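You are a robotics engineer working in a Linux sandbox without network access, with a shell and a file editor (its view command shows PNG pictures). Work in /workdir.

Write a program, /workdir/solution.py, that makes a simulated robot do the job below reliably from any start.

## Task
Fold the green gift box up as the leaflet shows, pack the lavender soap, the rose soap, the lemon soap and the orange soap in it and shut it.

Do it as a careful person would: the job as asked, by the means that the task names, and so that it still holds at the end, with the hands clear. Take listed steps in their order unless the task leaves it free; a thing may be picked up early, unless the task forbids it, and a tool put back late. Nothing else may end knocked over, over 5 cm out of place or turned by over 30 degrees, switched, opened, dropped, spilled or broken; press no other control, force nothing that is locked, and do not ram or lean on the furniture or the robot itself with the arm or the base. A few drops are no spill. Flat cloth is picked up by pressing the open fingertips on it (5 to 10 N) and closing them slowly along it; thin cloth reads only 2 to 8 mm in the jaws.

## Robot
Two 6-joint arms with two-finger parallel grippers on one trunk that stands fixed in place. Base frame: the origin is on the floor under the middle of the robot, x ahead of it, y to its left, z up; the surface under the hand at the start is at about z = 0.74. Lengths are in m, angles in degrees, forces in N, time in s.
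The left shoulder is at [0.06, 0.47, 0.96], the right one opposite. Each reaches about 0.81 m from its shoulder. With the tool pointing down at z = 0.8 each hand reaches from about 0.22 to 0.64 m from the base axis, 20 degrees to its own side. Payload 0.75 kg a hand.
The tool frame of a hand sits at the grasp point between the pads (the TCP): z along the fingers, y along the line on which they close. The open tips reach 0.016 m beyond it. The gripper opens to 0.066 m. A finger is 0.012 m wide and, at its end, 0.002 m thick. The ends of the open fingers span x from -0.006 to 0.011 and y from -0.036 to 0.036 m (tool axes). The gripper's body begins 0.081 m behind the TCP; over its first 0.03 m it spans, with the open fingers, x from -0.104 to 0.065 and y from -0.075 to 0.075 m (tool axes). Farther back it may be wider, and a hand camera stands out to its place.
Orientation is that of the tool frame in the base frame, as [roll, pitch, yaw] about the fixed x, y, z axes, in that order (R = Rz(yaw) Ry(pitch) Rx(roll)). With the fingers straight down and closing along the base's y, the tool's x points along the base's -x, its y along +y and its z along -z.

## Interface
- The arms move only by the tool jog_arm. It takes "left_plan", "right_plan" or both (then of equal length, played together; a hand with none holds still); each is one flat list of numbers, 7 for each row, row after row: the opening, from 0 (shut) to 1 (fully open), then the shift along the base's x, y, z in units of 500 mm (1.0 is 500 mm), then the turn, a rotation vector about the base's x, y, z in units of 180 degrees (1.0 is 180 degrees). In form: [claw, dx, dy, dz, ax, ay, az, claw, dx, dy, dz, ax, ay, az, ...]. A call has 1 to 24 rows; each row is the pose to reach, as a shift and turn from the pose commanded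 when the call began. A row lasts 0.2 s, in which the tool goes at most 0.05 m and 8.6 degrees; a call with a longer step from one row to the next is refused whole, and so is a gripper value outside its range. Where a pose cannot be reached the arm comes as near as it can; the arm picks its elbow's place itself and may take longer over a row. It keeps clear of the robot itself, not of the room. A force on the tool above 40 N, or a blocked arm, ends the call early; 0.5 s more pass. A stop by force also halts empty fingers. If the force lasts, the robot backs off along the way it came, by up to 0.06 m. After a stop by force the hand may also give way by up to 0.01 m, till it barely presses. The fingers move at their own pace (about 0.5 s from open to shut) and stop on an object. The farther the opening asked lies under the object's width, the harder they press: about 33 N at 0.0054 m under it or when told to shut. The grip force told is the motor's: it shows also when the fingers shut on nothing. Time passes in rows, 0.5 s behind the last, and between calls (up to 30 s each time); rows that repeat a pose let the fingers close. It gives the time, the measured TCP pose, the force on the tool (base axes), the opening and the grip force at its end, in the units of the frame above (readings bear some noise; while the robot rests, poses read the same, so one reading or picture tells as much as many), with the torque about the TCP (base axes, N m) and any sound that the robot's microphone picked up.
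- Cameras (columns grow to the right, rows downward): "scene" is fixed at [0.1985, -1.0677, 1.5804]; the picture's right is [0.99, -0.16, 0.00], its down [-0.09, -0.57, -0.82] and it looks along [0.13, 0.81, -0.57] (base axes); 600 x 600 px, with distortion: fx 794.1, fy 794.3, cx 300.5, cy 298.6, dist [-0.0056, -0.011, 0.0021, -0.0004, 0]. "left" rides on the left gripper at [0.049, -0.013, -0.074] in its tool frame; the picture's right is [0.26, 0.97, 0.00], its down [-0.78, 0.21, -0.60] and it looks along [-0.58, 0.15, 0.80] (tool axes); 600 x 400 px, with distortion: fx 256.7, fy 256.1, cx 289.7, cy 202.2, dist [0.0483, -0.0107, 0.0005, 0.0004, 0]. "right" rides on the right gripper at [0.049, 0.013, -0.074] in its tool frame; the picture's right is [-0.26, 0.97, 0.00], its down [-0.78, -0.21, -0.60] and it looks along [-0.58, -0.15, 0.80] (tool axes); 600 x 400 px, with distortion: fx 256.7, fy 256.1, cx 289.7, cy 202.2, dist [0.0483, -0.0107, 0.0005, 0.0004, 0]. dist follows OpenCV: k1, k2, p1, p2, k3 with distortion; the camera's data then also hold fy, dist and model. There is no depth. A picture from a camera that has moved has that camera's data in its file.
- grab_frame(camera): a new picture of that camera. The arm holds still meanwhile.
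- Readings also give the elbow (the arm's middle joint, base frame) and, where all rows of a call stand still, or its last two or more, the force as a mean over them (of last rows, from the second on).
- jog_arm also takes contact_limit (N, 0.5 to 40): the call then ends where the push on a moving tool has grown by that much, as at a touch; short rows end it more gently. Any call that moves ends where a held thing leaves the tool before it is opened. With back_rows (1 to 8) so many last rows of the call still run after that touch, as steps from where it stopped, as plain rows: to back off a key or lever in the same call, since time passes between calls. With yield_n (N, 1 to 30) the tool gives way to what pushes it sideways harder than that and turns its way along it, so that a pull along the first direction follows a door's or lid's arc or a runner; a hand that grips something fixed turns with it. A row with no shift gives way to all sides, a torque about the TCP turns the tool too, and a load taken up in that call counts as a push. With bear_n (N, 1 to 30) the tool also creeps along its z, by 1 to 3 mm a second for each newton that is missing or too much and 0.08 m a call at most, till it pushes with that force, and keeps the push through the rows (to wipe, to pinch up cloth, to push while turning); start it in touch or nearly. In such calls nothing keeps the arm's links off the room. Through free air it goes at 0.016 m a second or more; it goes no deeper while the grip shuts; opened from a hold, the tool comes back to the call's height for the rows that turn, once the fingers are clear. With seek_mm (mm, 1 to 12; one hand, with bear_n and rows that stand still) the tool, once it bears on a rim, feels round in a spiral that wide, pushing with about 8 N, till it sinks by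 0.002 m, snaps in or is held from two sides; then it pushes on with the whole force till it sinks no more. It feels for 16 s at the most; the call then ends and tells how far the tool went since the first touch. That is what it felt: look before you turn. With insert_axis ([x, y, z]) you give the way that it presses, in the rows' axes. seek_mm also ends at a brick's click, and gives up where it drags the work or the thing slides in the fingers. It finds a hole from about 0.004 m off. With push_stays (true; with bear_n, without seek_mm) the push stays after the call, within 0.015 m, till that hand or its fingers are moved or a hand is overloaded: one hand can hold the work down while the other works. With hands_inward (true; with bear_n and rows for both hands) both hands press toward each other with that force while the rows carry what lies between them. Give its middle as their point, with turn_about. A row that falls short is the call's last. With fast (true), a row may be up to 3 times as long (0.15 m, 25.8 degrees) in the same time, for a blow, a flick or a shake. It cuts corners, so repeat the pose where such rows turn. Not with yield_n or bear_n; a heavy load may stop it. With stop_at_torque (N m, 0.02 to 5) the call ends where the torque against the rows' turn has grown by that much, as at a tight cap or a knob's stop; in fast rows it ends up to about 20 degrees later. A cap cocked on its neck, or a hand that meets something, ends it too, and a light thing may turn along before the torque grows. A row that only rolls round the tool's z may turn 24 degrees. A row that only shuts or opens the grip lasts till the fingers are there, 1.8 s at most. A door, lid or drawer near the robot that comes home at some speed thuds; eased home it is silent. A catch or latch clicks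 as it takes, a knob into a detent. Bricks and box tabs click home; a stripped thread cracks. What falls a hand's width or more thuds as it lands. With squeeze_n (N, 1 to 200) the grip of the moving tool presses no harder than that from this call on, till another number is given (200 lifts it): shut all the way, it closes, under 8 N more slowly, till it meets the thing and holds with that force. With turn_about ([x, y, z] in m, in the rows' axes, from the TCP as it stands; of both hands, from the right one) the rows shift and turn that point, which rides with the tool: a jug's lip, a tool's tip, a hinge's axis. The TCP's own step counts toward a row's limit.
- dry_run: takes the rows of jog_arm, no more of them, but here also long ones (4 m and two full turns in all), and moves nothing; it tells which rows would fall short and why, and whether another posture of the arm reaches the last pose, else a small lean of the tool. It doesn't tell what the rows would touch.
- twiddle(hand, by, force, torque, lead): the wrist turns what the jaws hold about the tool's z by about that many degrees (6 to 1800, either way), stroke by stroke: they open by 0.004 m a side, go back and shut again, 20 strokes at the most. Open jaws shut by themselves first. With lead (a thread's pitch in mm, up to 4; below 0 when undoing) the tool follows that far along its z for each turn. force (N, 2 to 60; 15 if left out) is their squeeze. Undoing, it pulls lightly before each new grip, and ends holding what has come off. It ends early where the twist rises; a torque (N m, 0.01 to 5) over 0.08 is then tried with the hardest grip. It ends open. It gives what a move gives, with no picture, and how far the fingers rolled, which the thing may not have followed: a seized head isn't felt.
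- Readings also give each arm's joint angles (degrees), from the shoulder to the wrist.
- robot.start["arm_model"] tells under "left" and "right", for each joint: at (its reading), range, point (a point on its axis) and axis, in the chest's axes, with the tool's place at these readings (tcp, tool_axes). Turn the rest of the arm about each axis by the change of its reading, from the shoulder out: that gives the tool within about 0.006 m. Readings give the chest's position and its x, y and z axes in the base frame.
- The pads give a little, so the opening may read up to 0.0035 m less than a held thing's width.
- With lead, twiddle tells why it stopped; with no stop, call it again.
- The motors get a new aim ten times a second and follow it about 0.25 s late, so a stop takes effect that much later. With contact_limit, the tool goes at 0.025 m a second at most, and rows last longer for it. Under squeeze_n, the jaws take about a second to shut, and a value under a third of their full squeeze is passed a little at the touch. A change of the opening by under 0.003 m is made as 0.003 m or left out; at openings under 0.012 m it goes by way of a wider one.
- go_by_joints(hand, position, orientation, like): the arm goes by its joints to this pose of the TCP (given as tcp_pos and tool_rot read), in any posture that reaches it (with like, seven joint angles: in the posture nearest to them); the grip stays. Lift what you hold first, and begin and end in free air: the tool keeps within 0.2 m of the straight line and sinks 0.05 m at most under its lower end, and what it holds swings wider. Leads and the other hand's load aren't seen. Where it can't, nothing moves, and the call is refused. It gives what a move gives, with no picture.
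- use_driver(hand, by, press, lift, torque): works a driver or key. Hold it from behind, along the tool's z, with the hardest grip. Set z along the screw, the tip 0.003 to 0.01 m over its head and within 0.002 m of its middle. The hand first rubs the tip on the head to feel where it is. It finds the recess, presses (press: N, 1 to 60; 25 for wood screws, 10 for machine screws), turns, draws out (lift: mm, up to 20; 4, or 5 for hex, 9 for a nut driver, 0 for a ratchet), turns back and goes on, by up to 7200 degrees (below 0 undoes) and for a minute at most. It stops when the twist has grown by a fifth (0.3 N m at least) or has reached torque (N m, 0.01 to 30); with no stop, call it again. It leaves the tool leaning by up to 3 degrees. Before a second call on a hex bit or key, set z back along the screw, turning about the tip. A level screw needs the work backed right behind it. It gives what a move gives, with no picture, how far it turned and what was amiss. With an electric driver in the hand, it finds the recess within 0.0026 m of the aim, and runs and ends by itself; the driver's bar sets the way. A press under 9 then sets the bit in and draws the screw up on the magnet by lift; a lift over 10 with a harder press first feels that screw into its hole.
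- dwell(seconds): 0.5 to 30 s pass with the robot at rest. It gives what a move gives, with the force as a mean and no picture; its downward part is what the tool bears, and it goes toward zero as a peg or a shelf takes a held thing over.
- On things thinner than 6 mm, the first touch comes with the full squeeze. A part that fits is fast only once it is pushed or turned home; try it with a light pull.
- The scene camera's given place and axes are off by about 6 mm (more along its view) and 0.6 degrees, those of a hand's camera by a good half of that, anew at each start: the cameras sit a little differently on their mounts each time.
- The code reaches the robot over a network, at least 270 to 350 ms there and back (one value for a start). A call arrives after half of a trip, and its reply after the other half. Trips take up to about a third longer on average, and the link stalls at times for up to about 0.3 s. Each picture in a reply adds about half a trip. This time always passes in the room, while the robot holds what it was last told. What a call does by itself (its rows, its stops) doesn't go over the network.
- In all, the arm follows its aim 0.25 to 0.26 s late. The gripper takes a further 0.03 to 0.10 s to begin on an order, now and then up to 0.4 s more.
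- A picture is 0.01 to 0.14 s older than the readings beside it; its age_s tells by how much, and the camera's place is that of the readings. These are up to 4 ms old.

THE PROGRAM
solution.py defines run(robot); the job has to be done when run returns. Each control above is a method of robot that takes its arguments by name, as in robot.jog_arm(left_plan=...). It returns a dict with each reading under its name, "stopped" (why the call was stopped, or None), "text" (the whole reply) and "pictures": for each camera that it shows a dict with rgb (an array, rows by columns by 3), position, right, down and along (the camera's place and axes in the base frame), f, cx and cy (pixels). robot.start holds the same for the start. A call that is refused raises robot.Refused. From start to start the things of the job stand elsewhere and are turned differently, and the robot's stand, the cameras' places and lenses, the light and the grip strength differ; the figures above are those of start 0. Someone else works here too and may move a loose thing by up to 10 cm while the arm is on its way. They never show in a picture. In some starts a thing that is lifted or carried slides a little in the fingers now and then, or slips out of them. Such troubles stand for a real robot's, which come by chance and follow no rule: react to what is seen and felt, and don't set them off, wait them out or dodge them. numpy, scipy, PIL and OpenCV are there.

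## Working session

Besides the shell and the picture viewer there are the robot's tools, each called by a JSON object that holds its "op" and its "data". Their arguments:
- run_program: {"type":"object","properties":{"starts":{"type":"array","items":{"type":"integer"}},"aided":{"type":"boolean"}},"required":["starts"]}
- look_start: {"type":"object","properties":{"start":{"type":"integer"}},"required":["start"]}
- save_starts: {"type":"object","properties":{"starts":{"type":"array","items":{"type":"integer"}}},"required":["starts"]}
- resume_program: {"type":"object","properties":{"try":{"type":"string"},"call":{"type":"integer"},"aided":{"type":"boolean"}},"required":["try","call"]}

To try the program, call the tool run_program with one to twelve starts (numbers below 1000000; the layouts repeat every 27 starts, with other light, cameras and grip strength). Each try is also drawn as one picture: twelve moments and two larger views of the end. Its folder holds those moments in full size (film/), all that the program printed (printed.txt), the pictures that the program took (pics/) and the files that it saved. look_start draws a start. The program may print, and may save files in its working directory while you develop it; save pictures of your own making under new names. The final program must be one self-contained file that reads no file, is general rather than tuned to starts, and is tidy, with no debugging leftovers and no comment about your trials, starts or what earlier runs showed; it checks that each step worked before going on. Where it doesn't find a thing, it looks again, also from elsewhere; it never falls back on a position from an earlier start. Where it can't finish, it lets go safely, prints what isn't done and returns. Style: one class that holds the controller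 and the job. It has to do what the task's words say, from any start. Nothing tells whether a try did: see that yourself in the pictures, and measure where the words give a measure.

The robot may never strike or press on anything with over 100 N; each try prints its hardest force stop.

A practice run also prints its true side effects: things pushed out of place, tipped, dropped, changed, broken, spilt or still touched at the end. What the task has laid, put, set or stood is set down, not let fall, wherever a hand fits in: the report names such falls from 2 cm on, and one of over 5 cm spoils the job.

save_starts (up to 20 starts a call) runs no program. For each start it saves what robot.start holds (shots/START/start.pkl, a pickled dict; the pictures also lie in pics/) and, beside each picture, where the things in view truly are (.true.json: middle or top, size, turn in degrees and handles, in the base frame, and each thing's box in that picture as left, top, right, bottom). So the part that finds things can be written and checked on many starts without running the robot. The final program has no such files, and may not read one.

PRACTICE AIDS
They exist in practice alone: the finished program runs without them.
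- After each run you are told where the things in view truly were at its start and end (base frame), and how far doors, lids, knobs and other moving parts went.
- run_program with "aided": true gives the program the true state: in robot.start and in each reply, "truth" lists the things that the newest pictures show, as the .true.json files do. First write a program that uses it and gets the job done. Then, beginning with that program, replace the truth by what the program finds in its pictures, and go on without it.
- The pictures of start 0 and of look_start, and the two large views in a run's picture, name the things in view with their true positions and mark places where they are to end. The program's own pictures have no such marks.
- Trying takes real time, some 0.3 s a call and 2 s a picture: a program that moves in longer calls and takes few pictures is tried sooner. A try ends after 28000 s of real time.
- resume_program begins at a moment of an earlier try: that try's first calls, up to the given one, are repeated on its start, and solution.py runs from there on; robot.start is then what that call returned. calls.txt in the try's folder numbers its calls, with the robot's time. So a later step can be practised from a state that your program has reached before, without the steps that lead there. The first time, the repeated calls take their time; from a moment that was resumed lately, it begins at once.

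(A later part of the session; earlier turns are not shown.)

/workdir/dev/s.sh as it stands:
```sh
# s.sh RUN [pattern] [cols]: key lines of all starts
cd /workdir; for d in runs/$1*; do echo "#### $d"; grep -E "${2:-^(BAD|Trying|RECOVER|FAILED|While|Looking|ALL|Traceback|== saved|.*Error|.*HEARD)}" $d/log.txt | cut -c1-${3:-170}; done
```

{"op": "run_program", "data": {"starts": [19,13,26,24,5,7], "aided": true}}

```text
start 19: the program ran to its end; ended at 906 s after 410 calls; force stops 5, the hardest at 40 N; side effects: none; picture: runs/055_start19/film.png
truly, at the start (base frame, m): green gift box middle [0.345, 0.166, 0.741], turned -2.0 degrees; lavender soap middle [0.536, 0.134, 0.749], turned -84.0 degrees; green gift box inside top [0.345, 0.168, 0.743], turned -2.0 degrees; rose soap middle [0.415, -0.177, 0.749], turned -42.0 degrees; lemon soap middle [0.563, -0.061, 0.749], turned -87.0 degrees; orange soap middle [0.537, -0.212, 0.749], turned -148.0 degrees; green gift box left side middle [0.234, 0.17, 0.741], turned to -0.0 degrees (shut 90.0, open 0.0); green gift box back wall middle [0.349, 0.267, 0.741], turned to -0.0 degrees (shut 90.0, open 0.0); green gift box front wall middle [0.341, 0.065, 0.741], turned to -0.0 degrees (shut 90.0, open 0.0); green gift box left back ear middle [0.238, 0.27, 0.741], turned to 0.0 degrees (shut 90.0, open 0.0); green gift box wall top middle [0.34, 0.038, 0.741], turned to -0.0 degrees (shut 90.0, open 0.0); green gift box left front ear middle [0.23, 0.068, 0.741], turned to -0.0 degrees (shut 90.0, open 0.0); green gift box right side middle [0.455, 0.162, 0.741], turned to 0.0 degrees (shut 90.0, open 0.0); green gift box inner wall middle [0.339, 0.011, 0.741], turned to 0.0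 degrees (shut 90.0, open 0.0); green gift box right back ear middle [0.459, 0.262, 0.741], turned to 0.0 degrees (shut 90.0, open 0.0); green gift box right front ear middle [0.451, 0.059, 0.741], turned to -0.0 degrees (shut 90.0, open 0.0)
truly, at the end (base frame, m): green gift box middle [0.427, 0.042, 0.742], turned 14.0 degrees; lavender soap middle [0.54, -0.356, 0.749], turned -180.0 degrees; green gift box inside top [0.427, 0.044, 0.743], turned 14.0 degrees; rose soap middle [0.385, -0.355, 0.749], turned -1.0 degrees; lemon soap middle [0.46, -0.354, 0.749], turned 0.0 degrees; orange soap middle [0.304, -0.351, 0.749], turned 178.0 degrees; green gift box lid middle [0.378, 0.232, 0.741], turned to 0.0 degrees (shut 90.0, open 0.0); green gift box left lid wing middle [0.28, 0.21, 0.742], turned to 0.0 degrees (shut 90.0, open 0.0); green gift box left front ear middle [0.388, -0.046, 0.768], turned to 85.6 degrees (shut 90.0, open 0.0); green gift box left back ear middle [0.348, 0.101, 0.768], turned to 81.1 degrees (shut 90.0, open 0.0); green gift box inner wall middle [0.448, -0.038, 0.794], turned to 67.6 degrees (shut 90.0, open 0.0); green gift box wall top middle [0.453, -0.06, 0.783], turned to 40.7 degrees (shut 90.0, open 0.0); green gift box lid flap middle [0.356, 0.32, 0.742], turned to 0.3 degrees (shut 90.0, open 0.0); green gift box back wall middle [0.402, 0.14, 0.742], turned to -0.0 degrees (shut 90.0, open 0.0); green gift box right back ear middle [0.469, 0.137, 0.768], turned to 72.3 degrees (shut 90.0, open 0.0); green gift box front wall middle [0.45, -0.046, 0.761], turned to 52.6 degrees (shut 90.0, open 0.0)
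truly, parts that move: green gift box left side turns from 90 (shut) to 0 (open) degrees: -0 at the start, -0 to 142.1 on the way, 85.2 at the end; green gift box back wall turns from 90 (shut) to 0 (open) degrees: -0 at the start, -0.3 to 3.1 on the way, -0 at the end; green gift box front wall turns from 90 (shut) to 0 (open) degrees: -0 at the start, -0 to 91.6 on the way, 52.6 at the end; green gift box left back ear turns from 90 (shut) to 0 (open) degrees: 0 at the start, -16.7 to 147.8 on the way, 81.1 at the end; green gift box wall top turns from 90 (shut) to 0 (open) degrees: -0 at the start, -0.1 to 72 on the way, 40.7 at the end; green gift box left front ear turns from 90 (shut) to 0 (open) degrees: -0 at the start, -16.8 to 143.6 on the way, 85.6 at the end; green gift box right side turns from 90 (shut) to 0 (open) degrees: 0 at the start, 0 to 138.6 on the way, 83 at the end; green gift box inner wall turns from 90 (shut) to 0 (open) degrees: 0 at the start, -0.1 to 119.3 on the way, 67.6 at the end

start 13: the program ran to its end; ended at 883 s after 376 calls; force stops 3, the hardest at 40 N; side effects: none; picture: runs/055_start13/film.png
truly, at the start (base frame, m): green gift box middle [0.327, 0.121, 0.741], turned 9.0 degrees; lavender soap middle [0.442, -0.195, 0.749], turned -93.0 degrees; green gift box inside top [0.326, 0.123, 0.743], turned 9.0 degrees; rose soap middle [0.434, -0.124, 0.749], turned 5.0 degrees; lemon soap middle [0.342, -0.164, 0.749], turned 74.0 degrees; orange soap middle [0.606, -0.077, 0.749], turned 145.0 degrees; green gift box right side middle [0.436, 0.138, 0.741], turned to 0.0 degrees (shut 90.0, open 0.0); green gift box right back ear middle [0.42, 0.237, 0.741], turned to 0.0 degrees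 (shut 90.0, open 0.0); green gift box back wall middle [0.311, 0.22, 0.741], turned to -0.0 degrees (shut 90.0, open 0.0); green gift box right front ear middle [0.452, 0.037, 0.741], turned to -0.0 degrees (shut 90.0, open 0.0); green gift box front wall middle [0.342, 0.021, 0.741], turned to -0.0 degrees (shut 90.0, open 0.0); green gift box wall top middle [0.346, -0.006, 0.741], turned to -0.0 degrees (shut 90.0, open 0.0); green gift box left side middle [0.217, 0.104, 0.741], turned to 0.0 degrees (shut 90.0, open 0.0); green gift box inner wall middle [0.351, -0.032, 0.741], turned to 0.0 degrees (shut 90.0, open 0.0); green gift box left back ear middle [0.202, 0.203, 0.741], turned to 0.0 degrees (shut 90.0, open 0.0); green gift box right lid wing middle [0.395, 0.333, 0.741], turned to 0.0 degrees (shut 90.0, open 0.0)
truly, at the end (base frame, m): green gift box middle [0.359, -0.16, 0.742], turned 66.0 degrees; lavender soap middle [0.302, -0.342, 0.749], turned -179.0 degrees; green gift box inside top [0.357, -0.159, 0.743], turned 66.0 degrees; rose soap middle [0.46, -0.337, 0.749], turned 2.0 degrees; orange soap middle [0.54, -0.331, 0.749], turned -179.0 degrees; green gift box inner wall middle [0.436, -0.195, 0.793], turned to 84.8 degrees (shut 90.0, open 0.0); green gift box left back ear middle [0.26, -0.184, 0.767], turned to 75.8 degrees (shut 90.0, open 0.0); green gift box left side middle [0.323, -0.24, 0.766], turned to 86.6 degrees (shut 90.0, open 0.0); green gift box right back ear middle [0.307, -0.064, 0.769], turned to 61.7 degrees (shut 90.0, open 0.0); green gift box wall top middle [0.456, -0.204, 0.782], turned to 26.2 degrees (shut 90.0, open 0.0); green gift box right side middle [0.396, -0.077, 0.765], turned to 80.6 degrees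 (shut 90.0, open 0.0); green gift box left front ear middle [0.404, -0.245, 0.767], turned to 84.6 degrees (shut 90.0, open 0.0); green gift box right front ear middle [0.453, -0.134, 0.77], turned to 85.7 degrees (shut 90.0, open 0.0); green gift box front wall middle [0.442, -0.197, 0.76], turned to 51.4 degrees (shut 90.0, open 0.0); green gift box back wall middle [0.267, -0.119, 0.742], turned to -0.2 degrees (shut 90.0, open 0.0); green gift box lid middle [0.179, -0.08, 0.742], turned to 0.1 degrees (shut 90.0, open 0.0)
truly, parts that move: green gift box right side turns from 90 (shut) to 0 (open) degrees: 0 at the start, 0 to 134.8 on the way, 80.6 at the end; green gift box right back ear turns from 90 (shut) to 0 (open) degrees: 0 at the start, -1.4 to 151.9 on the way, 61.7 at the end; green gift box back wall turns from 90 (shut) to 0 (open) degrees: -0 at the start, -1 to 11.6 on the way, -0.2 at the end; green gift box right front ear turns from 90 (shut) to 0 (open) degrees: -0 at the start, -1.4 to 144.7 on the way, 85.7 at the end; green gift box front wall turns from 90 (shut) to 0 (open) degrees: -0 at the start, -0 to 91.7 on the way, 51.4 at the end; green gift box wall top turns from 90 (shut) to 0 (open) degrees: -0 at the start, -0 to 72.2 on the way, 26.2 at the end; green gift box left side turns from 90 (shut) to 0 (open) degrees: 0 at the start, 0 to 144.8 on the way, 86.6 at the end; green gift box inner wall turns from 90 (shut) to 0 (open) degrees: 0 at the start, -1.4 to 144.3 on the way, 84.8 at the end

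start 26: the program ran to its end; ended at 863 s after 403 calls; force stops 2, the hardest at 47 N; side effects: none; picture: runs/055_start26/film.png
truly, at the start (base frame, m): green gift box middle [0.277, 0.118, 0.741], turned -23.0 degrees; lavender soap middle [0.579, -0.106, 0.749], turned -163.0 degrees; green gift box inside top [0.278, 0.119, 0.743], turned -23.0 degrees; rose soap middle [0.371, -0.191, 0.749], turned 23.0 degrees; lemon soap middle [0.365, -0.102, 0.749], turned 25.0 degrees; orange soap middle [0.281, -0.127, 0.749], turned -74.0 degrees; green gift box right back ear middle [0.418, 0.167, 0.741], turned to 0.0 degrees (shut 90.0, open 0.0); green gift box right side middle [0.379, 0.074, 0.741], turned to 0.0 degrees (shut 90.0, open 0.0); green gift box back wall middle [0.317, 0.211, 0.741], turned to -0.0 degrees (shut 90.0, open 0.0); green gift box right lid wing middle [0.448, 0.262, 0.741], turned to 0.0 degrees (shut 90.0, open 0.0); green gift box lid middle [0.354, 0.298, 0.741], turned to 0.0 degrees (shut 90.0, open 0.0); green gift box right front ear middle [0.339, -0.02, 0.741], turned to -0.0 degrees (shut 90.0, open 0.0); leaflet middle [0.648, 0.253, 0.873], turned -84.0 degrees; green gift box front wall middle [0.238, 0.025, 0.741], turned to -0.0 degrees (shut 90.0, open 0.0); green gift box left back ear middle [0.215, 0.253, 0.741], turned to 0.0 degrees (shut 90.0, open 0.0); green gift box wall top middle [0.227, 0.0, 0.741], turned to -0.0 degrees (shut 90.0, open 0.0)
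truly, at the end (base frame, m): green gift box middle [0.392, -0.016, 0.742], turned 88.0 degrees; lavender soap middle [0.467, -0.348, 0.749], turned 180.0 degrees; green gift box inside top [0.39, -0.016, 0.743], turned 88.0 degrees; rose soap middle [0.306, -0.349, 0.749], turned -1.0 degrees; lemon soap middle [0.546, -0.348, 0.749], turned 0.0 degrees; orange soap middle [0.383, -0.351, 0.749], turned 0.0 degrees; green gift box left side middle [0.389, -0.104, 0.766], turned to 85.6 degrees (shut 90.0, open 0.0); green gift box left back ear middle [0.315, -0.075, 0.767], turned to 86.5 degrees (shut 90.0, open 0.0); green gift box left front ear middle [0.466, -0.078, 0.768], turned to 84.9 degrees (shut 90.0, open 0.0); green gift box inner wall middle [0.48, -0.019, 0.795], turned to 68.8 degrees (shut 90.0, open 0.0); green gift box right side middle [0.395, 0.076, 0.765], turned to 76.6 degrees (shut 90.0, open 0.0); green gift box right back ear middle [0.314, 0.053, 0.771], turned to 75.9 degrees (shut 90.0, open 0.0); green gift box left lid wing middle [0.19, -0.11, 0.744], turned to 0.3 degrees (shut 90.0, open 0.0); green gift box back wall middle [0.291, -0.013, 0.742], turned to -0.0 degrees (shut 90.0, open 0.0); green gift box front wall middle [0.485, -0.019, 0.76], turned to 49.1 degrees (shut 90.0, open 0.0); green gift box right lid wing middle [0.196, 0.09, 0.744], turned to 0.1 degrees (shut 90.0, open 0.0)
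truly, parts that move: green gift box right back ear turns from 90 (shut) to 0 (open) degrees: 0 at the start, -0.9 to 150 on the way, 75.9 at the end; green gift box right side turns from 90 (shut) to 0 (open) degrees: 0 at the start, 0 to 134.4 on the way, 76.6 at the end; green gift box back wall turns from 90 (shut) to 0 (open) degrees: -0 at the start, -0.3 to 2.4 on the way, -0 at the end; green gift box right lid wing turns from 90 (shut) to 0 (open) degrees: 0 at the start, 0 to 0.1 on the way, 0.1 at the end; green gift box lid turns from 90 (shut) to 0 (open) degrees: 0 at the start, -0.2 to 1.9 on the way, 1.9 at the end; green gift box right front ear turns from 90 (shut) to 0 (open) degrees: -0 at the start, -1 to 144.6 on the way, 85.1 at the end; green gift box front wall turns from 90 (shut) to 0 (open) degrees: -0 at the start, -0 to 91.6 on the way, 49.1 at the end; green gift box left back ear turns from 90 (shut) to 0 (open) degrees: 0 at the start, -22.2 to 150.8 on the way, 86.5 at the end

start 24: the program ran to its end; ended at 188 s after 114 calls; force stops 2, the hardest at 47 N; side effects: none; picture: runs/055_start24/film.png
truly, at the start (base frame, m): green gift box middle [0.361, 0.116, 0.741], turned 0.0 degrees; lavender soap middle [0.313, -0.154, 0.749], turned -79.0 degrees; green gift box inside top [0.361, 0.117, 0.743], turned 0.0 degrees; rose soap middle [0.366, -0.28, 0.749], turned -150.0 degrees; lemon soap middle [0.471, -0.175, 0.749], turned 2.0 degrees; orange soap middle [0.49, -0.354, 0.749], turned 103.0 degrees; green gift box front wall middle [0.361, 0.015, 0.741], turned to -0.0 degrees (shut 90.0, open 0.0); green gift box wall top middle [0.361, -0.012, 0.741], turned to -0.0 degrees (shut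 90.0, open 0.0); green gift box inner wall middle [0.361, -0.039, 0.741], turned to 0.0 degrees (shut 90.0, open 0.0); green gift box left front ear middle [0.25, 0.013, 0.741], turned to -0.0 degrees (shut 90.0, open 0.0); green gift box right front ear middle [0.471, 0.014, 0.741], turned to -0.0 degrees (shut 90.0, open 0.0); green gift box left side middle [0.25, 0.116, 0.741], turned to 0.0 degrees (shut 90.0, open 0.0); green gift box right side middle [0.471, 0.116, 0.741], turned to 0.0 degrees (shut 90.0, open 0.0); green gift box back wall middle [0.36, 0.217, 0.741], turned to -0.0 degrees (shut 90.0, open 0.0); green gift box left back ear middle [0.25, 0.216, 0.741], turned to 0.0 degrees (shut 90.0, open 0.0); leaflet middle [0.633, 0.138, 0.873], turned -87.0 degrees
truly, at the end (base frame, m): green gift box middle [0.361, 0.116, 0.741], turned 0.0 degrees; lavender soap middle [0.313, -0.154, 0.749], turned -79.0 degrees; green gift box inside top [0.361, 0.117, 0.743], turned 0.0 degrees; rose soap middle [0.305, -0.344, 0.749], turned -178.0 degrees; lemon soap middle [0.41, -0.236, 0.749], turned -25.0 degrees; orange soap middle [0.49, -0.354, 0.749], turned 103.0 degrees; green gift box back wall middle [0.36, 0.217, 0.741], turned to -0.0 degrees (shut 90.0, open 0.0); green gift box left back ear middle [0.25, 0.216, 0.741], turned to 0.0 degrees (shut 90.0, open 0.0); green gift box lid middle [0.36, 0.312, 0.741], turned to 0.0 degrees (shut 90.0, open 0.0); green gift box left lid wing middle [0.26, 0.315, 0.741], turned to 0.0 degrees (shut 90.0, open 0.0); green gift box inner wall middle [0.361, -0.039, 0.741], turned to 0.0 degrees (shut 90.0, open 0.0); green gift box left side middle [0.25, 0.116, 0.741], turned to 0.0 degrees (shut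 90.0, open 0.0); green gift box right back ear middle [0.471, 0.216, 0.741], turned to 0.0 degrees (shut 90.0, open 0.0); green gift box wall top middle [0.361, -0.012, 0.741], turned to -0.0 degrees (shut 90.0, open 0.0); green gift box right lid wing middle [0.46, 0.315, 0.741], turned to 0.0 degrees (shut 90.0, open 0.0); green gift box lid flap middle [0.36, 0.403, 0.741], turned to 0.0 degrees (shut 90.0, open 0.0)
truly, parts that move: green gift box front wall turns from 90 (shut) to 0 (open) degrees: -0 at the start, -0 to -0 on the way, -0 at the end; green gift box wall top turns from 90 (shut) to 0 (open) degrees: -0 at the start, -0 to -0 on the way, -0 at the end; green gift box inner wall turns from 90 (shut) to 0 (open) degrees: 0 at the start, 0 to 0 on the way, 0 at the end; green gift box left front ear turns from 90 (shut) to 0 (open) degrees: -0 at the start, -0 to -0 on the way, -0 at the end; green gift box right front ear turns from 90 (shut) to 0 (open) degrees: -0 at the start, -0 to -0 on the way, -0 at the end; green gift box left side turns from 90 (shut) to 0 (open) degrees: 0 at the start, 0 to 0 on the way, 0 at the end; green gift box right side turns from 90 (shut) to 0 (open) degrees: 0 at the start, 0 to 0 on the way, 0 at the end; green gift box back wall turns from 90 (shut) to 0 (open) degrees: -0 at the start, -0 to -0 on the way, -0 at the end

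start 5: the program ran to its end; ended at 752 s after 350 calls; force stops 2, the hardest at 40 N; side effects: none; picture: runs/055_start5/film.png
truly, at the start (base frame, m): green gift box middle [0.38, 0.206, 0.741], turned -3.0 degrees; lavender soap middle [0.336, -0.124, 0.749], turned 105.0 degrees; green gift box inside top [0.38, 0.207, 0.743], turned -3.0 degrees; rose soap middle [0.503, -0.165, 0.749], turned -127.0 degrees; lemon soap middle [0.514, 0.031, 0.749], turned 11.0 degrees; orange soap middle [0.521, -0.043, 0.749], turned 28.0 degrees; green gift box inner wall middle [0.372, 0.051, 0.741], turned to 0.0 degrees (shut 90.0, open 0.0); green gift box wall top middle [0.373, 0.078, 0.741], turned to -0.0 degrees (shut 90.0, open 0.0); green gift box left side middle [0.269, 0.211, 0.741], turned to 0.0 degrees (shut 90.0, open 0.0); green gift box left front ear middle [0.264, 0.109, 0.741], turned to -0.0 degrees (shut 90.0, open 0.0); green gift box front wall middle [0.375, 0.105, 0.741], turned to -0.0 degrees (shut 90.0, open 0.0); green gift box left back ear middle [0.275, 0.311, 0.741], turned to 0.0 degrees (shut 90.0, open 0.0); green gift box back wall middle [0.385, 0.306, 0.741], turned to -0.0 degrees (shut 90.0, open 0.0); green gift box right front ear middle [0.485, 0.098, 0.741], turned to -0.0 degrees (shut 90.0, open 0.0); green gift box right side middle [0.49, 0.2, 0.741], turned to 0.0 degrees (shut 90.0, open 0.0); green gift box right back ear middle [0.495, 0.3, 0.741], turned to 0.0 degrees (shut 90.0, open 0.0)
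truly, at the end (base frame, m): green gift box middle [0.392, -0.013, 0.742], turned 86.0 degrees; lavender soap middle [0.378, -0.35, 0.749], turned 179.0 degrees; green gift box inside top [0.391, -0.013, 0.743], turned 86.0 degrees; lemon soap middle [0.539, -0.354, 0.749], turned 0.0 degrees; orange soap middle [0.459, -0.352, 0.749], turned 0.0 degrees; green gift box left side middle [0.387, -0.104, 0.765], turned to 81.0 degrees (shut 90.0, open 0.0); green gift box left back ear middle [0.314, -0.072, 0.769], turned to 87.6 degrees (shut 90.0, open 0.0); green gift box left front ear middle [0.465, -0.08, 0.77], turned to 84.3 degrees (shut 90.0, open 0.0); green gift box right back ear middle [0.317, 0.058, 0.771], turned to 76.1 degrees (shut 90.0, open 0.0); green gift box right side middle [0.398, 0.078, 0.765], turned to 77.0 degrees (shut 90.0, open 0.0); green gift box inner wall middle [0.477, -0.019, 0.794], turned to 67.8 degrees (shut 90.0, open 0.0); green gift box left lid wing middle [0.187, -0.101, 0.742], turned to 0.0 degrees (shut 90.0, open 0.0); green gift box back wall middle [0.292, -0.007, 0.742], turned to 0.0 degrees (shut 90.0, open 0.0); green gift box front wall middle [0.484, -0.019, 0.76], turned to 50.2 degrees (shut 90.0, open 0.0); green gift box right lid wing middle [0.2, 0.099, 0.742], turned to 0.4 degrees (shut 90.0, open 0.0); green gift box right front ear middle [0.472, 0.045, 0.771], turned to 85.6 degrees (shut 90.0, open 0.0)
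truly, parts that move: green gift box inner wall turns from 90 (shut) to 0 (open) degrees: 0 at the start, 0 to 123.3 on the way, 67.8 at the end; green gift box wall top turns from 90 (shut) to 0 (open) degrees: -0 at the start, -0.1 to 72.7 on the way, 40.4 at the end; green gift box left side turns from 90 (shut) to 0 (open) degrees: 0 at the start, 0 to 136.3 on the way, 81 at the end; green gift box left front ear turns from 90 (shut) to 0 (open) degrees: -0 at the start, -3.8 to 142.7 on the way, 84.3 at the end; green gift box front wall turns from 90 (shut) to 0 (open) degrees: -0 at the start, -0 to 93.2 on the way, 50.2 at the end; green gift box left back ear turns from 90 (shut) to 0 (open) degrees: 0 at the start, -3.8 to 148.5 on the way, 87.6 at the end; green gift box back wall turns from 90 (shut) to 0 (open) degrees: -0 at the start, -0.3 to 2.8 on the way, 0 at the end; green gift box right front ear turns from 90 (shut) to 0 (open) degrees: -0 at the start, -1.3 to 145.3 on the way, 85.6 at the end

start 7: the program ran to its end; ended at 583 s after 260 calls; force stops 4, the hardest at 59 N; side effects: none; picture: runs/055_start7/film.png
truly, at the start (base frame, m): green gift box middle [0.328, 0.01, 0.741], turned -23.0 degrees; lavender soap middle [0.302, -0.336, 0.749], turned -40.0 degrees; green gift box inside top [0.329, 0.012, 0.743], turned -23.0 degrees; rose soap middle [0.541, -0.19, 0.749], turned -144.0 degrees; lemon soap middle [0.372, -0.245, 0.749], turned -47.0 degrees; orange soap middle [0.435, -0.343, 0.749], turned -50.0 degrees; green gift box left side middle [0.227, 0.054, 0.741], turned to 0.0 degrees (shut 90.0, open 0.0); green gift box front wall middle [0.288, -0.082, 0.741], turned to -0.0 degrees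 (shut 90.0, open 0.0); green gift box wall top middle [0.278, -0.108, 0.741], turned to -0.0 degrees (shut 90.0, open 0.0); green gift box back wall middle [0.368, 0.103, 0.741], turned to -0.0 degrees (shut 90.0, open 0.0); green gift box inner wall middle [0.267, -0.132, 0.741], turned to 0.0 degrees (shut 90.0, open 0.0); green gift box right side middle [0.43, -0.034, 0.741], turned to 0.0 degrees (shut 90.0, open 0.0); green gift box left back ear middle [0.267, 0.146, 0.741], turned to 0.0 degrees (shut 90.0, open 0.0); green gift box right front ear middle [0.389, -0.128, 0.741], turned to -0.0 degrees (shut 90.0, open 0.0); green gift box right back ear middle [0.47, 0.058, 0.741], turned to 0.0 degrees (shut 90.0, open 0.0); green gift box lid middle [0.406, 0.19, 0.741], turned to 0.0 degrees (shut 90.0, open 0.0)
truly, at the end (base frame, m): green gift box middle [0.393, -0.006, 0.742], turned 8.0 degrees; lavender soap middle [0.315, -0.355, 0.749], turned -1.0 degrees; green gift box inside top [0.393, -0.005, 0.743], turned 8.0 degrees; rose soap middle [0.596, -0.361, 0.749], turned 179.0 degrees; lemon soap middle [0.515, -0.359, 0.749], turned -1.0 degrees; orange soap middle [0.435, -0.343, 0.749], turned -50.0 degrees; green gift box left front ear middle [0.342, -0.089, 0.77], turned to 86.2 degrees (shut 90.0, open 0.0); green gift box lid flap middle [0.355, 0.278, 0.742], turned to 0.2 degrees (shut 90.0, open 0.0); green gift box lid middle [0.367, 0.188, 0.741], turned to 0.0 degrees (shut 90.0, open 0.0); green gift box left lid wing middle [0.268, 0.178, 0.742], turned to 0.1 degrees (shut 90.0, open 0.0); green gift box inner wall middle [0.414, -0.16, 0.742], turned to 0.1 degrees (shut 90.0, open 0.0); green gift box wall top middle [0.41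, -0.133, 0.742], turned to 0.3 degrees (shut 90.0, open 0.0); green gift box front wall middle [0.407, -0.106, 0.741], turned to -0.0 degrees (shut 90.0, open 0.0); green gift box left side middle [0.304, -0.018, 0.765], turned to 80.7 degrees (shut 90.0, open 0.0); green gift box right front ear middle [0.465, -0.072, 0.771], turned to 86.2 degrees (shut 90.0, open 0.0); green gift box left back ear middle [0.278, 0.076, 0.763], turned to -28.9 degrees (shut 90.0, open 0.0)
truly, parts that move: green gift box left side turns from 90 (shut) to 0 (open) degrees: 0 at the start, 0 to 154.6 on the way, 80.7 at the end; green gift box front wall turns from 90 (shut) to 0 (open) degrees: -0 at the start, -0 to 0.3 on the way, -0 at the end; green gift box wall top turns from 90 (shut) to 0 (open) degrees: -0 at the start, -0.1 to 0.3 on the way, 0.3 at the end; green gift box back wall turns from 90 (shut) to 0 (open) degrees: -0 at the start, -0.4 to 0.1 on the way, 0 at the end; green gift box inner wall turns from 90 (shut) to 0 (open) degrees: 0 at the start, 0 to 0.1 on the way, 0.1 at the end; green gift box right side turns from 90 (shut) to 0 (open) degrees: 0 at the start, 0 to 132.5 on the way, 78.8 at the end; green gift box left back ear turns from 90 (shut) to 0 (open) degrees: 0 at the start, -58.6 to 0.1 on the way, -28.9 at the end; green gift box right front ear turns from 90 (shut) to 0 (open) degrees: -0 at the start, -0.3 to 145 on the way, 86.2 at the end
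```

```bash
cd /workdir; sh dev/s.sh 055 '^(BAD|Trying|RECOVER|FAILED|While|Looking|ALL|Traceback|.*Error|.*HEARD|LOOK 1 |   learn)' 150 | cut -c1-150 | awk '/^####/{n=0} n++<16'
```

```text
#### runs/055_start13
LOOK 1 lrlrlrlrlrlrs 340,111,7 err 14,-10,-1 mis .01  
      HEARD jog_arm {'heard': 'thud'}
BAD 28 lr 351,-44,19 err 5,3,-3 mis .31/.17 fw=72/51 wt=47/19 iw=21/85 bw=0/12 ls=84/87 lfe=85/85 lbe=89/73 rs=85/80 rfe=86/86 rbe=88/75 
Trying to fold the inner wall down: stopped in row 10 (right hand): the force on the tool passed its limit at 40 N (the readings are from after the st
RECOVER t 766.4 989:tuck_front|267:go|261:move|311:play
Trying to fold the inner wall down: stopped in row 8 (right hand): the force on the tool passed its limit at 40 N (the readings are from after the sto
RECOVER t 807.3 989:tuck_front|267:go|261:move|311:play
Trying to fold the inner wall down: stopped in row 8 (right hand): the force on the tool passed its limit at 40 N (the readings are from after the sto
RECOVER t 863.5 989:tuck_front|267:go|261:move|311:play
BAD 41 lr 390,-21,10 err 32,139,-56 mis .96/.90/.89/.85/.83 fw=12/51 wt=8/26 iw=7/85 ls=91/87 lfe=83/85 lbe=72/76 rs=81/81 rfe=73/86 rbe=62/62 
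FAILED fold the inner wall down
#### runs/055_start19
LOOK 1 lrlrlrlrlrlrs 335,169,-2 err -10,3,1 mis .01  
Trying to fold the left side up: stopped in row 2 (left hand): the force on the tool passed its limit at 40 N (the readings are from after the stop); 
RECOVER t 410.6 884:fold_side|860:pry|267:go|261:move
While letting go: stopped in row 5 (left hand): the force on the tool passed its limit at 40 N (the readings are from after the stop); the commanded p
Trying to fold the inner wall down: stopped in row 8 (right hand): the force on the tool passed its limit at 40 N (the readings are from after the sto
RECOVER t 806.6 989:tuck_front|267:go|261:move|311:play
Trying to fold the inner wall down: stopped in row 9 (right hand): the force on the tool passed its limit at 40 N (the readings are from after the sto
RECOVER t 846.8 989:tuck_front|267:go|261:move|311:play
Trying to fold the inner wall down: stopped in row 2 (right hand): the force on the tool passed its limit at 40 N (the readings are from after the sto
RECOVER t 888.2 991:tuck_front|267:go|261:move|311:play
FAILED fold the inner wall down
#### runs/055_start24
LOOK 1 lrlrlrlrlrlrs 365,116,0 err 4,1,0 mis .01  
Trying to fold the right side up: stopped in row 1 (right hand): the held thing left the tool; the commanded pose is now the measured one
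RECOVER t 63.2 877:fold_side|706:bring|807:clear_room|791:put_down
Trying to fold the right side up: stopped in row 4 (right hand): the force on the tool passed its limit at 40 N (the readings are from after the stop)
RECOVER t 94.1 877:fold_side|706:bring|807:clear_room|791:put_down
Trying to fold the right side up: stopped in row 7 (right hand): the held thing left the tool; the commanded pose is now the measured one
RECOVER t 132.7 877:fold_side|706:bring|807:clear_room|788:put_down
Trying to fold the right side up: stopped in row 4 (right hand): the force on the tool passed its limit at 47 N (the readings are from after the stop)
RECOVER t 163.4 877:fold_side|706:bring|807:clear_room|791:put_down
FAILED fold the right side up
#### runs/055_start26
LOOK 1 lrlrlrlrlrlrs 274,117,-23 err -4,-1,0 mis .01  
Trying to fold the right side up: stopped in row 10 (right hand): the force on the tool passed its limit at 47 N (the readings are from after the stop
RECOVER t 161.7 877:fold_side|714:bring|697:slide|261:move
BAD 5 lr 289,32,-22 err -28,-4,-16 mis .25/.17/.18 rs=41/0 
Trying to fold the inner wall down: stopped in row 8 (right hand): the force on the tool passed its limit at 40 N (the readings are from after the sto
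RECOVER t 778.3 989:tuck_front|267:go|261:move|311:play
BAD 36 lr 387,-10,7 err 24,144,-60 mis .91/.91/.91/.84/.84 fw=14/51 wt=7/36 iw=6/70 ls=88/86 lfe=81/85 lbe=88/86 rs=78/80 rfe=80/85 rbe=87/88 
Trying to fold the inner wall down: a row fell short
RECOVER t 826.5 980:tuck_front|714:bring|694:slide|670:press
Trying to fold the inner wall down: a row fell short
RECOVER t 847.6 980:tuck_front|714:bring|694:slide|670:press
FAILED fold the inner wall down
#### runs/055_start5
LOOK 1 lrlrlrlrlrlrs 376,206,-3 err -4,0,0 mis .01  
Trying to fold the left side up: stopped in row 5 (left hand): the force on the tool passed its limit at 40 N (the readings are from after the stop); 
RECOVER t 283.4 884:fold_side|852:pry|261:move|311:play
Trying to fold the inner wall down: stopped in row 11 (right hand): the force on the tool passed its limit at 40 N (the readings are from after the st
RECOVER t 668.6 989:tuck_front|267:go|261:move|311:play
BAD 29 lr 390,-16,5 err 33,149,-57 mis .94/.91/.92/.84/.84 fw=15/52 wt=17/41 iw=2/68 ls=88/82 lfe=85/85 lbe=89/88 rs=80/80 rfe=86/86 rbe=90/88 
Trying to fold the inner wall down: a row fell short
RECOVER t 715.6 980:tuck_front|714:bring|694:slide|670:press
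Trying to fold the inner wall down: a row fell short
RECOVER t 736.9 980:tuck_front|714:bring|694:slide|670:press
FAILED fold the inner wall down
#### runs/055_start7
LOOK 1 lrlrlrlrlrlrs 327,15,-23 err -2,5,1 mis .01  
Trying to turn the back ears in: stopped in row 5 (left hand): the force on the tool passed its limit at 51 N (the readings are from after the stop); 
RECOVER t 471.4 918:fold_ears|267:go|261:move|311:play
Trying to turn the back ears in: stopped in row 5 (left hand): the force on the tool passed its limit at 57 N (the readings are from after the stop); 
RECOVER t 502.7 918:fold_ears|267:go|261:move|311:play
Trying to turn the back ears in: stopped in row 5 (left hand): the force on the tool passed its limit at 55 N (the readings are from after the stop); 
RECOVER t 534.0 918:fold_ears|267:go|261:move|311:play
Trying to turn the back ears in: stopped in row 5 (left hand): the force on the tool passed its limit at 59 N (the readings are from after the stop); 
RECOVER t 565.6 918:fold_ears|267:go|261:move|311:play
FAILED turn the back ears in
```

```bash
cd /workdir; cut -c1-150 runs/055_start13/log.txt | grep -v soap | head -150
```

```text
LOOK 1 lrlrlrlrlrlrs 340,111,7 err 14,-10,-1 mis .01  
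LOOK 2 lr 340,112,7 err 13,-9,-2 mis .02  
== saved 1 t 50.8 real 57
== 1 fold the right side up
LOOK 3 lr 340,112,7 err 13,-9,-2 mis .02  
   slid L 10,14,5 lag 4,3,1 d -1,-69,-1  
LOOK 4 lr 358,33,5 err 11,-9,-1 mis .02  
LOOK 5 l 358,34,5 err 11,-10,-1 mis .02  
   preload L 48,3 lag -1,2,3 d -10,9,1  
   4 L 43,8 lag -2,2,5 d -15,9,1 rs=8 
   8 L 41,4 lag -3,4,-3 d -17,10,2 rs=2 
   12 L 39,10 lag -5,4,-1 d -17,10,2 rs=10 
   16 L 40,7 lag -3,5,-7 d -17,10,2 rs=6 
   19 L 37,13 lag -6,6,-6 d -18,11,3 rs=14 
   23 L 39,12 lag -3,6,-10 d -18,11,3 rs=12 
   27 L 36,20 lag -6,6,-6 d -18,11,3 rs=22 
   31 L 36,21 lag -3,5,-9 d -18,11,3  
   under L 41,2 lag 4,-1,3 d -18,11,3 rs=8 
   up L 6,23 lag 12,3,1 d -18,11,3 rs=60 
   arc L -19,17 lag 10,1,9 d -18,11,3 rs=134 
LOOK 6 l 353,34,7 err 13,-8,-1 mis .04/.04/.32 rs=84/80 
LOOK 7 lr 351,33,6 err 10,-9,-1 mis .02 rs=81/80 
== saved 2 t 237.8 real 234
== 2 fold the left side up
LOOK 8 r 404,13,9 err 11,-11,-1 mis .01 rs=81/80 
   preload R 46,3 lag 2,2,3 F 35,22 d -6,14,1 rs=80 
   4 R 41,7 lag 4,5,4 d -2,16,1 ls=7 
   8 R 40,13 lag 4,6,6 d -2,17,0 ls=14 
   12 R 39,17 lag 5,6,6 d -2,17,0 ls=18 
   16 R 39,18 lag 4,5,3 d -2,17,0 ls=21 
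   19 R 37,22 lag 4,5,3 d -2,17,1 ls=25 
   under R 45,1 lag -7,5,3 d -1,16,0 ls=6 
   up R 7,18 lag -13,7,-4 d 9,18,1 ls=45 
   arc R -18,5 lag -11,8,-3 d 13,17,1 ls=64 
LOOK 9 r 424,17,8 err 10,-15,-2 mis .02/.02/.23 ls=54/52 rs=77/80 
LOOK 10 lr 382,11,6 err 8,-10,-1 mis .02 ls=53/52 rs=80/80 
   under R 43,0 lag -5,4,2 d -6,11,2 ls=51 
   up R 1,19 lag -6,2,-3 d -6,11,2 ls=86 
   arc R -27,19 lag -3,7,11 d -1,14,1 lbe=-11 ls=140 lfe=-11 
LOOK 11 r 412,13,6 err 11,-13,-1 mis .02/.02/.21 ls=86/86 lfe=0/-11 lbe=0/-11 rs=80/80 
LOOK 12 lr 392,16,5 err 8,-10,-1 mis .02 ls=81/86 lfe=0/-11 lbe=0/-11 rs=80/80 
== saved 3 t 382.9 real 380
== 3 turn the front ears in
LOOK 13 r 392,14,5 err 8,-11,-2 mis .02 ls=88/86 lfe=0/-11 lbe=0/-11 rs=80/80 
   in R 53,-54,9 lag -1,1,-2 d -6,12,2 rs=78 ls=86 rfe=142 
LOOK 14 r 393,16,5 err 9,-9,-2 mis .02 ls=85/86 lfe=0/-11 lbe=0/-11 rs=77/78 rfe=86/142 
   in R -41,-51,9 lag 1,-1,-1 d -7,10,2 ls=82 rfe=86 lfe=140 
LOOK 15 r 392,15,5 err 7,-10,-1 mis .02/.09/.02/.10 ls=82/82 lfe=84/84 lbe=0/-11 rs=76/76 rfe=86/86 
LOOK 16 lr 392,14,5 err 7,-11,-1 mis .02 ls=82/82 lfe=84/84 lbe=0/-11 rs=76/76 rfe=86/86 
== saved 4 t 453.9 real 446
== 4 turn the back ears in
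LOOK 17 l 394,16,5 err 8,-10,-2 mis .02 ls=85/81 lfe=84/84 lbe=0/-11 rs=75/76 rfe=88/86 
   in L 64,27,9 lag 1,-1,-1 d -7,11,2 rbe=150 lfe=84 
LOOK 18 l 396,17,5 err 10,-9,-2 mis .04 ls=81/81 lfe=89/84 lbe=0/-11 rs=81/81 rfe=88/86 rbe=91/150 
   in L -42,32,9 lag 2,0,-1 d -9,10,2 rbe=90 lbe=144 rs=81 
LOOK 19 l 396,17,6 err 10,-9,-1 mis .03/.02/.03/.02 ls=86/87 lfe=89/84 lbe=87/87 rs=82/81 rfe=86/86 rbe=15/90 
LOOK 20 lr 394,14,6 err 7,-11,-1 mis .03 ls=88/87 lfe=85/84 lbe=86/87 rs=82/81 rfe=86/86 rbe=15/90 
LOOK 21 l 396,17,6 err 9,-11,-1 mis .02 ls=88/87 lfe=85/84 lbe=86/87 rs=82/81 rfe=85/86 rbe=19/90 
   in L 63,27,8 lag 0,0,-2 d -8,12,1 rbe=150 lbe=87 rs=78 ls=87 
LOOK 22 l 397,17,6 err 9,-11,-1 mis .02/.02/.02/.02 ls=91/87 lfe=85/84 lbe=85/87 rs=82/81 rfe=86/86 rbe=91/90 
LOOK 23 lr 395,17,6 err 7,-11,-1 mis .02 ls=90/87 lfe=84/84 lbe=87/87 rs=82/81 rfe=86/86 rbe=91/90 
== saved 5 t 582.0 real 547
== 5 fold the front wall up
LOOK 24 r 396,16,6 err 7,-10,-1 mis .02 ls=91/87 lfe=85/84 lbe=87/87 rs=83/81 rfe=87/86 rbe=91/90 
   preload R 67,2 lag 3,3,2 d -5,13,2 rbe=90 rs=81 
   9 R 63,13 lag 6,2,5 d -4,15,3 iw=3 wt=4 fw=4 
   17 R 62,21 lag 6,2,4 d -4,15,3 iw=9 wt=9 
   26 R 59,31 lag 6,3,5 d -4,15,3 iw=12 wt=12 
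   34 R 57,35 lag 4,1,1 d -4,15,3 fw=7 
   43 R 54,40 lag 3,-2,-3 d -5,15,2 iw=14 wt=17 
   52 R 49,46 lag 2,-2,-6 d -5,14,2 wt=25 
   (85,-1,49) R 95,3 lag 8,-10,4 d -5,15,2 iw=-1 wt=6 fw=0 
   (72,0,50) R 77,3 lag 6,-6,3 d -5,15,2 iw=1 wt=9 fw=3 
   (58,0,50) R 62,3 lag 6,-5,3 d -5,15,2 wt=11 fw=6 
   (42,2,50) R 45,3 lag 4,-3,1 d -5,15,2 iw=5 wt=14 fw=10 
   (37,13,48) R 40,9 lag 0,-3,-4 d -5,14,2 wt=16 fw=14 
   (32,22,45) R 37,18 lag 1,-4,-4 d -5,15,2 iw=3 wt=13 fw=24 
   (25,30,40) R 31,26 lag 1,-5,-4 d -5,15,2 wt=10 fw=36 
   (13,37,30) R 18,34 lag 2,-4,-4 d -5,15,2 fw=57 
   (0,39,22) R 6,38 lag 3,-6,-2 d -5,15,2 fw=76 lfe=88 
   (-10,40,20) R -4,38 lag 3,-6,-2 d -5,15,2 rfe=91 fw=90 lfe=90 
   creased R -39,64 lag 2,-2,5 d -5,15,2 iw=32 ls=84 wt=41 rfe=98 lfe=105 
LOOK 25 lr 397,20,7 err 7,-11,-1 mis .02/.07/.11/.12 fw=52/52 wt=31/23 iw=7/16 ls=89/84 lfe=85/84 lbe=87/87 rs=82/80 rfe=86/86 rbe=90/90 
== saved 6 t 663.0 real 614
== 6 fold the inner wall down
LOOK 26 r 397,23,7 err 7,-8,-1 mis .04 fw=52/52 wt=31/23 iw=6/16 ls=89/84 lfe=85/84 lbe=87/87 rs=82/81 rfe=86/86 rbe=90/90 
LOOK 27 l 397,24,7 err 8,-7,-1 mis .01 fw=50/52 wt=32/23 iw=8/16 ls=90/84 lfe=85/84 lbe=87/87 rs=81/81 rfe=86/86 rbe=93/90 
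   closed L 7,18,32 lag 2,3,-3 d -5,8,1 rbe=85 lbe=83 iw=16 rs=92 ls=92 wt=23 rfe=89 fw=51 lfe=89 
   rolled R -39,31 lag 4,1,6 d -5,8,1 iw=55 wt=68 fw=90 
   low R -29,10 lag 1,2,3 d -5,10,1 rbe=89 lbe=86 iw=79 wt=72 
   (42.2,1.0) R -31,8 lag -2,3,1 d -4,9,1 iw=71 wt=68 fw=88 
   (30.0,31.6) R -20,5 lag 0,-3,-2 d -4,10,1 iw=135 wt=14 fw=90 
   (24.4,27.8) R -15,6 lag -4,-1,-7 d -6,3,0 rbe=86 iw=144 wt=5 tilt 5
   (24.6,10.5) R -14,6 lag -4,-2,-9 d -7,3,0 lbe=83 tilt 4
   (24.6,10.6) R -14,5 lag -4,-2,1 d -7,2,1 rbe=83 tilt 2
   (35.4,21.6) R -16,39 lag -9,-5,-41 d -9,-7,-1 bw=12 rbe=75 lbe=73 iw=118 rs=89 ls=89 wt=20 fw=85 tilt 12
      HEARD jog_arm {'heard': 'thud'}
BAD 28 lr 351,-44,19 err 5,3,-3 mis .31/.17 fw=72/51 wt=47/19 iw=21/85 bw=0/12 ls=84/87 lfe=85/85 lbe=89/73 rs=85/80 rfe=86/86 rbe=88/75 
LOOK 29 lr 351,-57,20 err 5,-11,-2 mis .03/.02 fw=48/51 wt=61/19 iw=33/85 bw=0/12 ls=89/87 lfe=84/85 lbe=82/73 rs=80/80 rfe=78/86 rbe=90/75 
   slid L 2,19,4 lag -7,-2,0 d 62,48,5 bw=0 rbe=62 iw=84 rs=80 ls=86 rfe=86 fw=50 lfe=84 
LOOK 30 lr 394,3,24 err 6,-11,-1 mis .02 fw=49/50 wt=64/19 iw=37/84 ls=86/86 lfe=84/84 lbe=79/72 rs=82/80 rfe=77/86 rbe=88/62 
   slid L 27,188,5 lag -8,-5,1 d 6,12,-8  
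LOOK 31 lr 402,5,14 err 6,-11,-1 mis .03 fw=50/50 wt=63/19 iw=38/84 ls=87/86 lfe=84/84 lbe=72/72 rs=82/80 rfe=77/86 rbe=85/62 
LOOK 32 r 403,8,14 err 7,-8,-1 mis .04 fw=50/50 wt=63/19 iw=38/84 ls=87/86 lfe=84/84 lbe=72/72 rs=83/80 rfe=77/86 rbe=85/62 
LOOK 33 l 404,8,14 err 7,-8,-1 mis .02 fw=50/50 wt=64/19 iw=39/84 ls=91/86 lfe=84/84 lbe=72/72 rs=83/80 rfe=77/86 rbe=85/62 
   closed L 1,17,31 lag 1,2,-4 d 0,8,1 lbe=69 ls=92 lfe=89 tilt 1
Trying to fold the inner wall down: stopped in row 10 (right hand): the force on the tool passed its limit at 40 N (the readings are from after the st
RECOVER t 766.4 989:tuck_front|267:go|261:move|311:play
LOOK 34 lr 410,9,16 err 6,-11,-1 mis .04/.03/.02/.13/.13 fw=52/52 wt=57/26 iw=52/85 ls=87/87 lfe=85/85 lbe=71/72 rs=83/80 rfe=77/86 rbe=81/61 
LOOK 35 r 410,11,16 err 6,-9,-1 mis .04 fw=52/52 wt=57/26 iw=53/85 ls=87/87 lfe=85/85 lbe=71/72 rs=82/81 rfe=77/86 rbe=80/62 
LOOK 36 l 411,12,16 err 7,-8,-1 mis .01 fw=54/52 wt=61/26 iw=56/85 ls=90/87 lfe=84/85 lbe=71/72 rs=82/81 rfe=77/86 rbe=80/62 
   closed L -1,17,31 lag 1,2,-4 d 3,8,1 lbe=71 wt=26 tilt 1
Trying to fold the inner wall down: stopped in row 8 (right hand): the force on the tool passed its limit at 40 N (the readings are from after the sto
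RECOVER t 807.3 989:tuck_front|267:go|261:move|311:play
LOOK 37 lr 419,14,17 err 5,-10,-1 mis .04/.03/.02/.12/.12 fw=52/52 wt=56/26 iw=53/84 ls=87/87 lfe=84/85 lbe=72/74 rs=83/81 rfe=77/86 rbe=73/61 
   slid L 8,191,4 lag -7,-3,1 d -6,9,-1 lbe=74 ls=87 lfe=85 
LOOK 38 lr 417,10,14 err 5,-10,-1 mis .02 fw=51/51 wt=55/26 iw=54/84 ls=87/87 lfe=84/85 lbe=72/74 rs=82/81 rfe=77/86 rbe=62/61 
LOOK 39 r 417,12,14 err 6,-8,-1 mis .04 fw=51/51 wt=55/26 iw=54/84 ls=87/87 lfe=84/85 lbe=72/74 rs=82/80 rfe=77/86 rbe=62/62 
LOOK 40 l 418,12,14 err 6,-8,-1 mis .02 fw=51/51 wt=57/26 iw=56/84 ls=91/87 lfe=83/85 lbe=72/74 rs=81/80 rfe=77/86 rbe=62/62 
   closed L 1,18,31 lag 1,1,-4 d 0,6,0 ls=92 lfe=89 tilt 1
Trying to fold the inner wall down: stopped in row 8 (right hand): the force on the tool passed its limit at 40 N (the readings are from after the sto
RECOVER t 863.5 989:tuck_front|267:go|261:move|311:play
BAD 41 lr 390,-21,10 err 32,139,-56 mis .96/.90/.89/.85/.83 fw=12/51 wt=8/26 iw=7/85 ls=91/87 lfe=83/85 lbe=72/76 rs=81/81 rfe=73/86 rbe=62/62 
LOOK 42 lr 361,-170,65 err 2,-10,-1 mis .03/.02/.02/.17/.10 fw=49/51 wt=55/26 iw=58/85 ls=89/87 lfe=82/85 lbe=74/76 rs=81/81 rfe=77/86 rbe=61/62 
FAILED fold the inner wall down
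```

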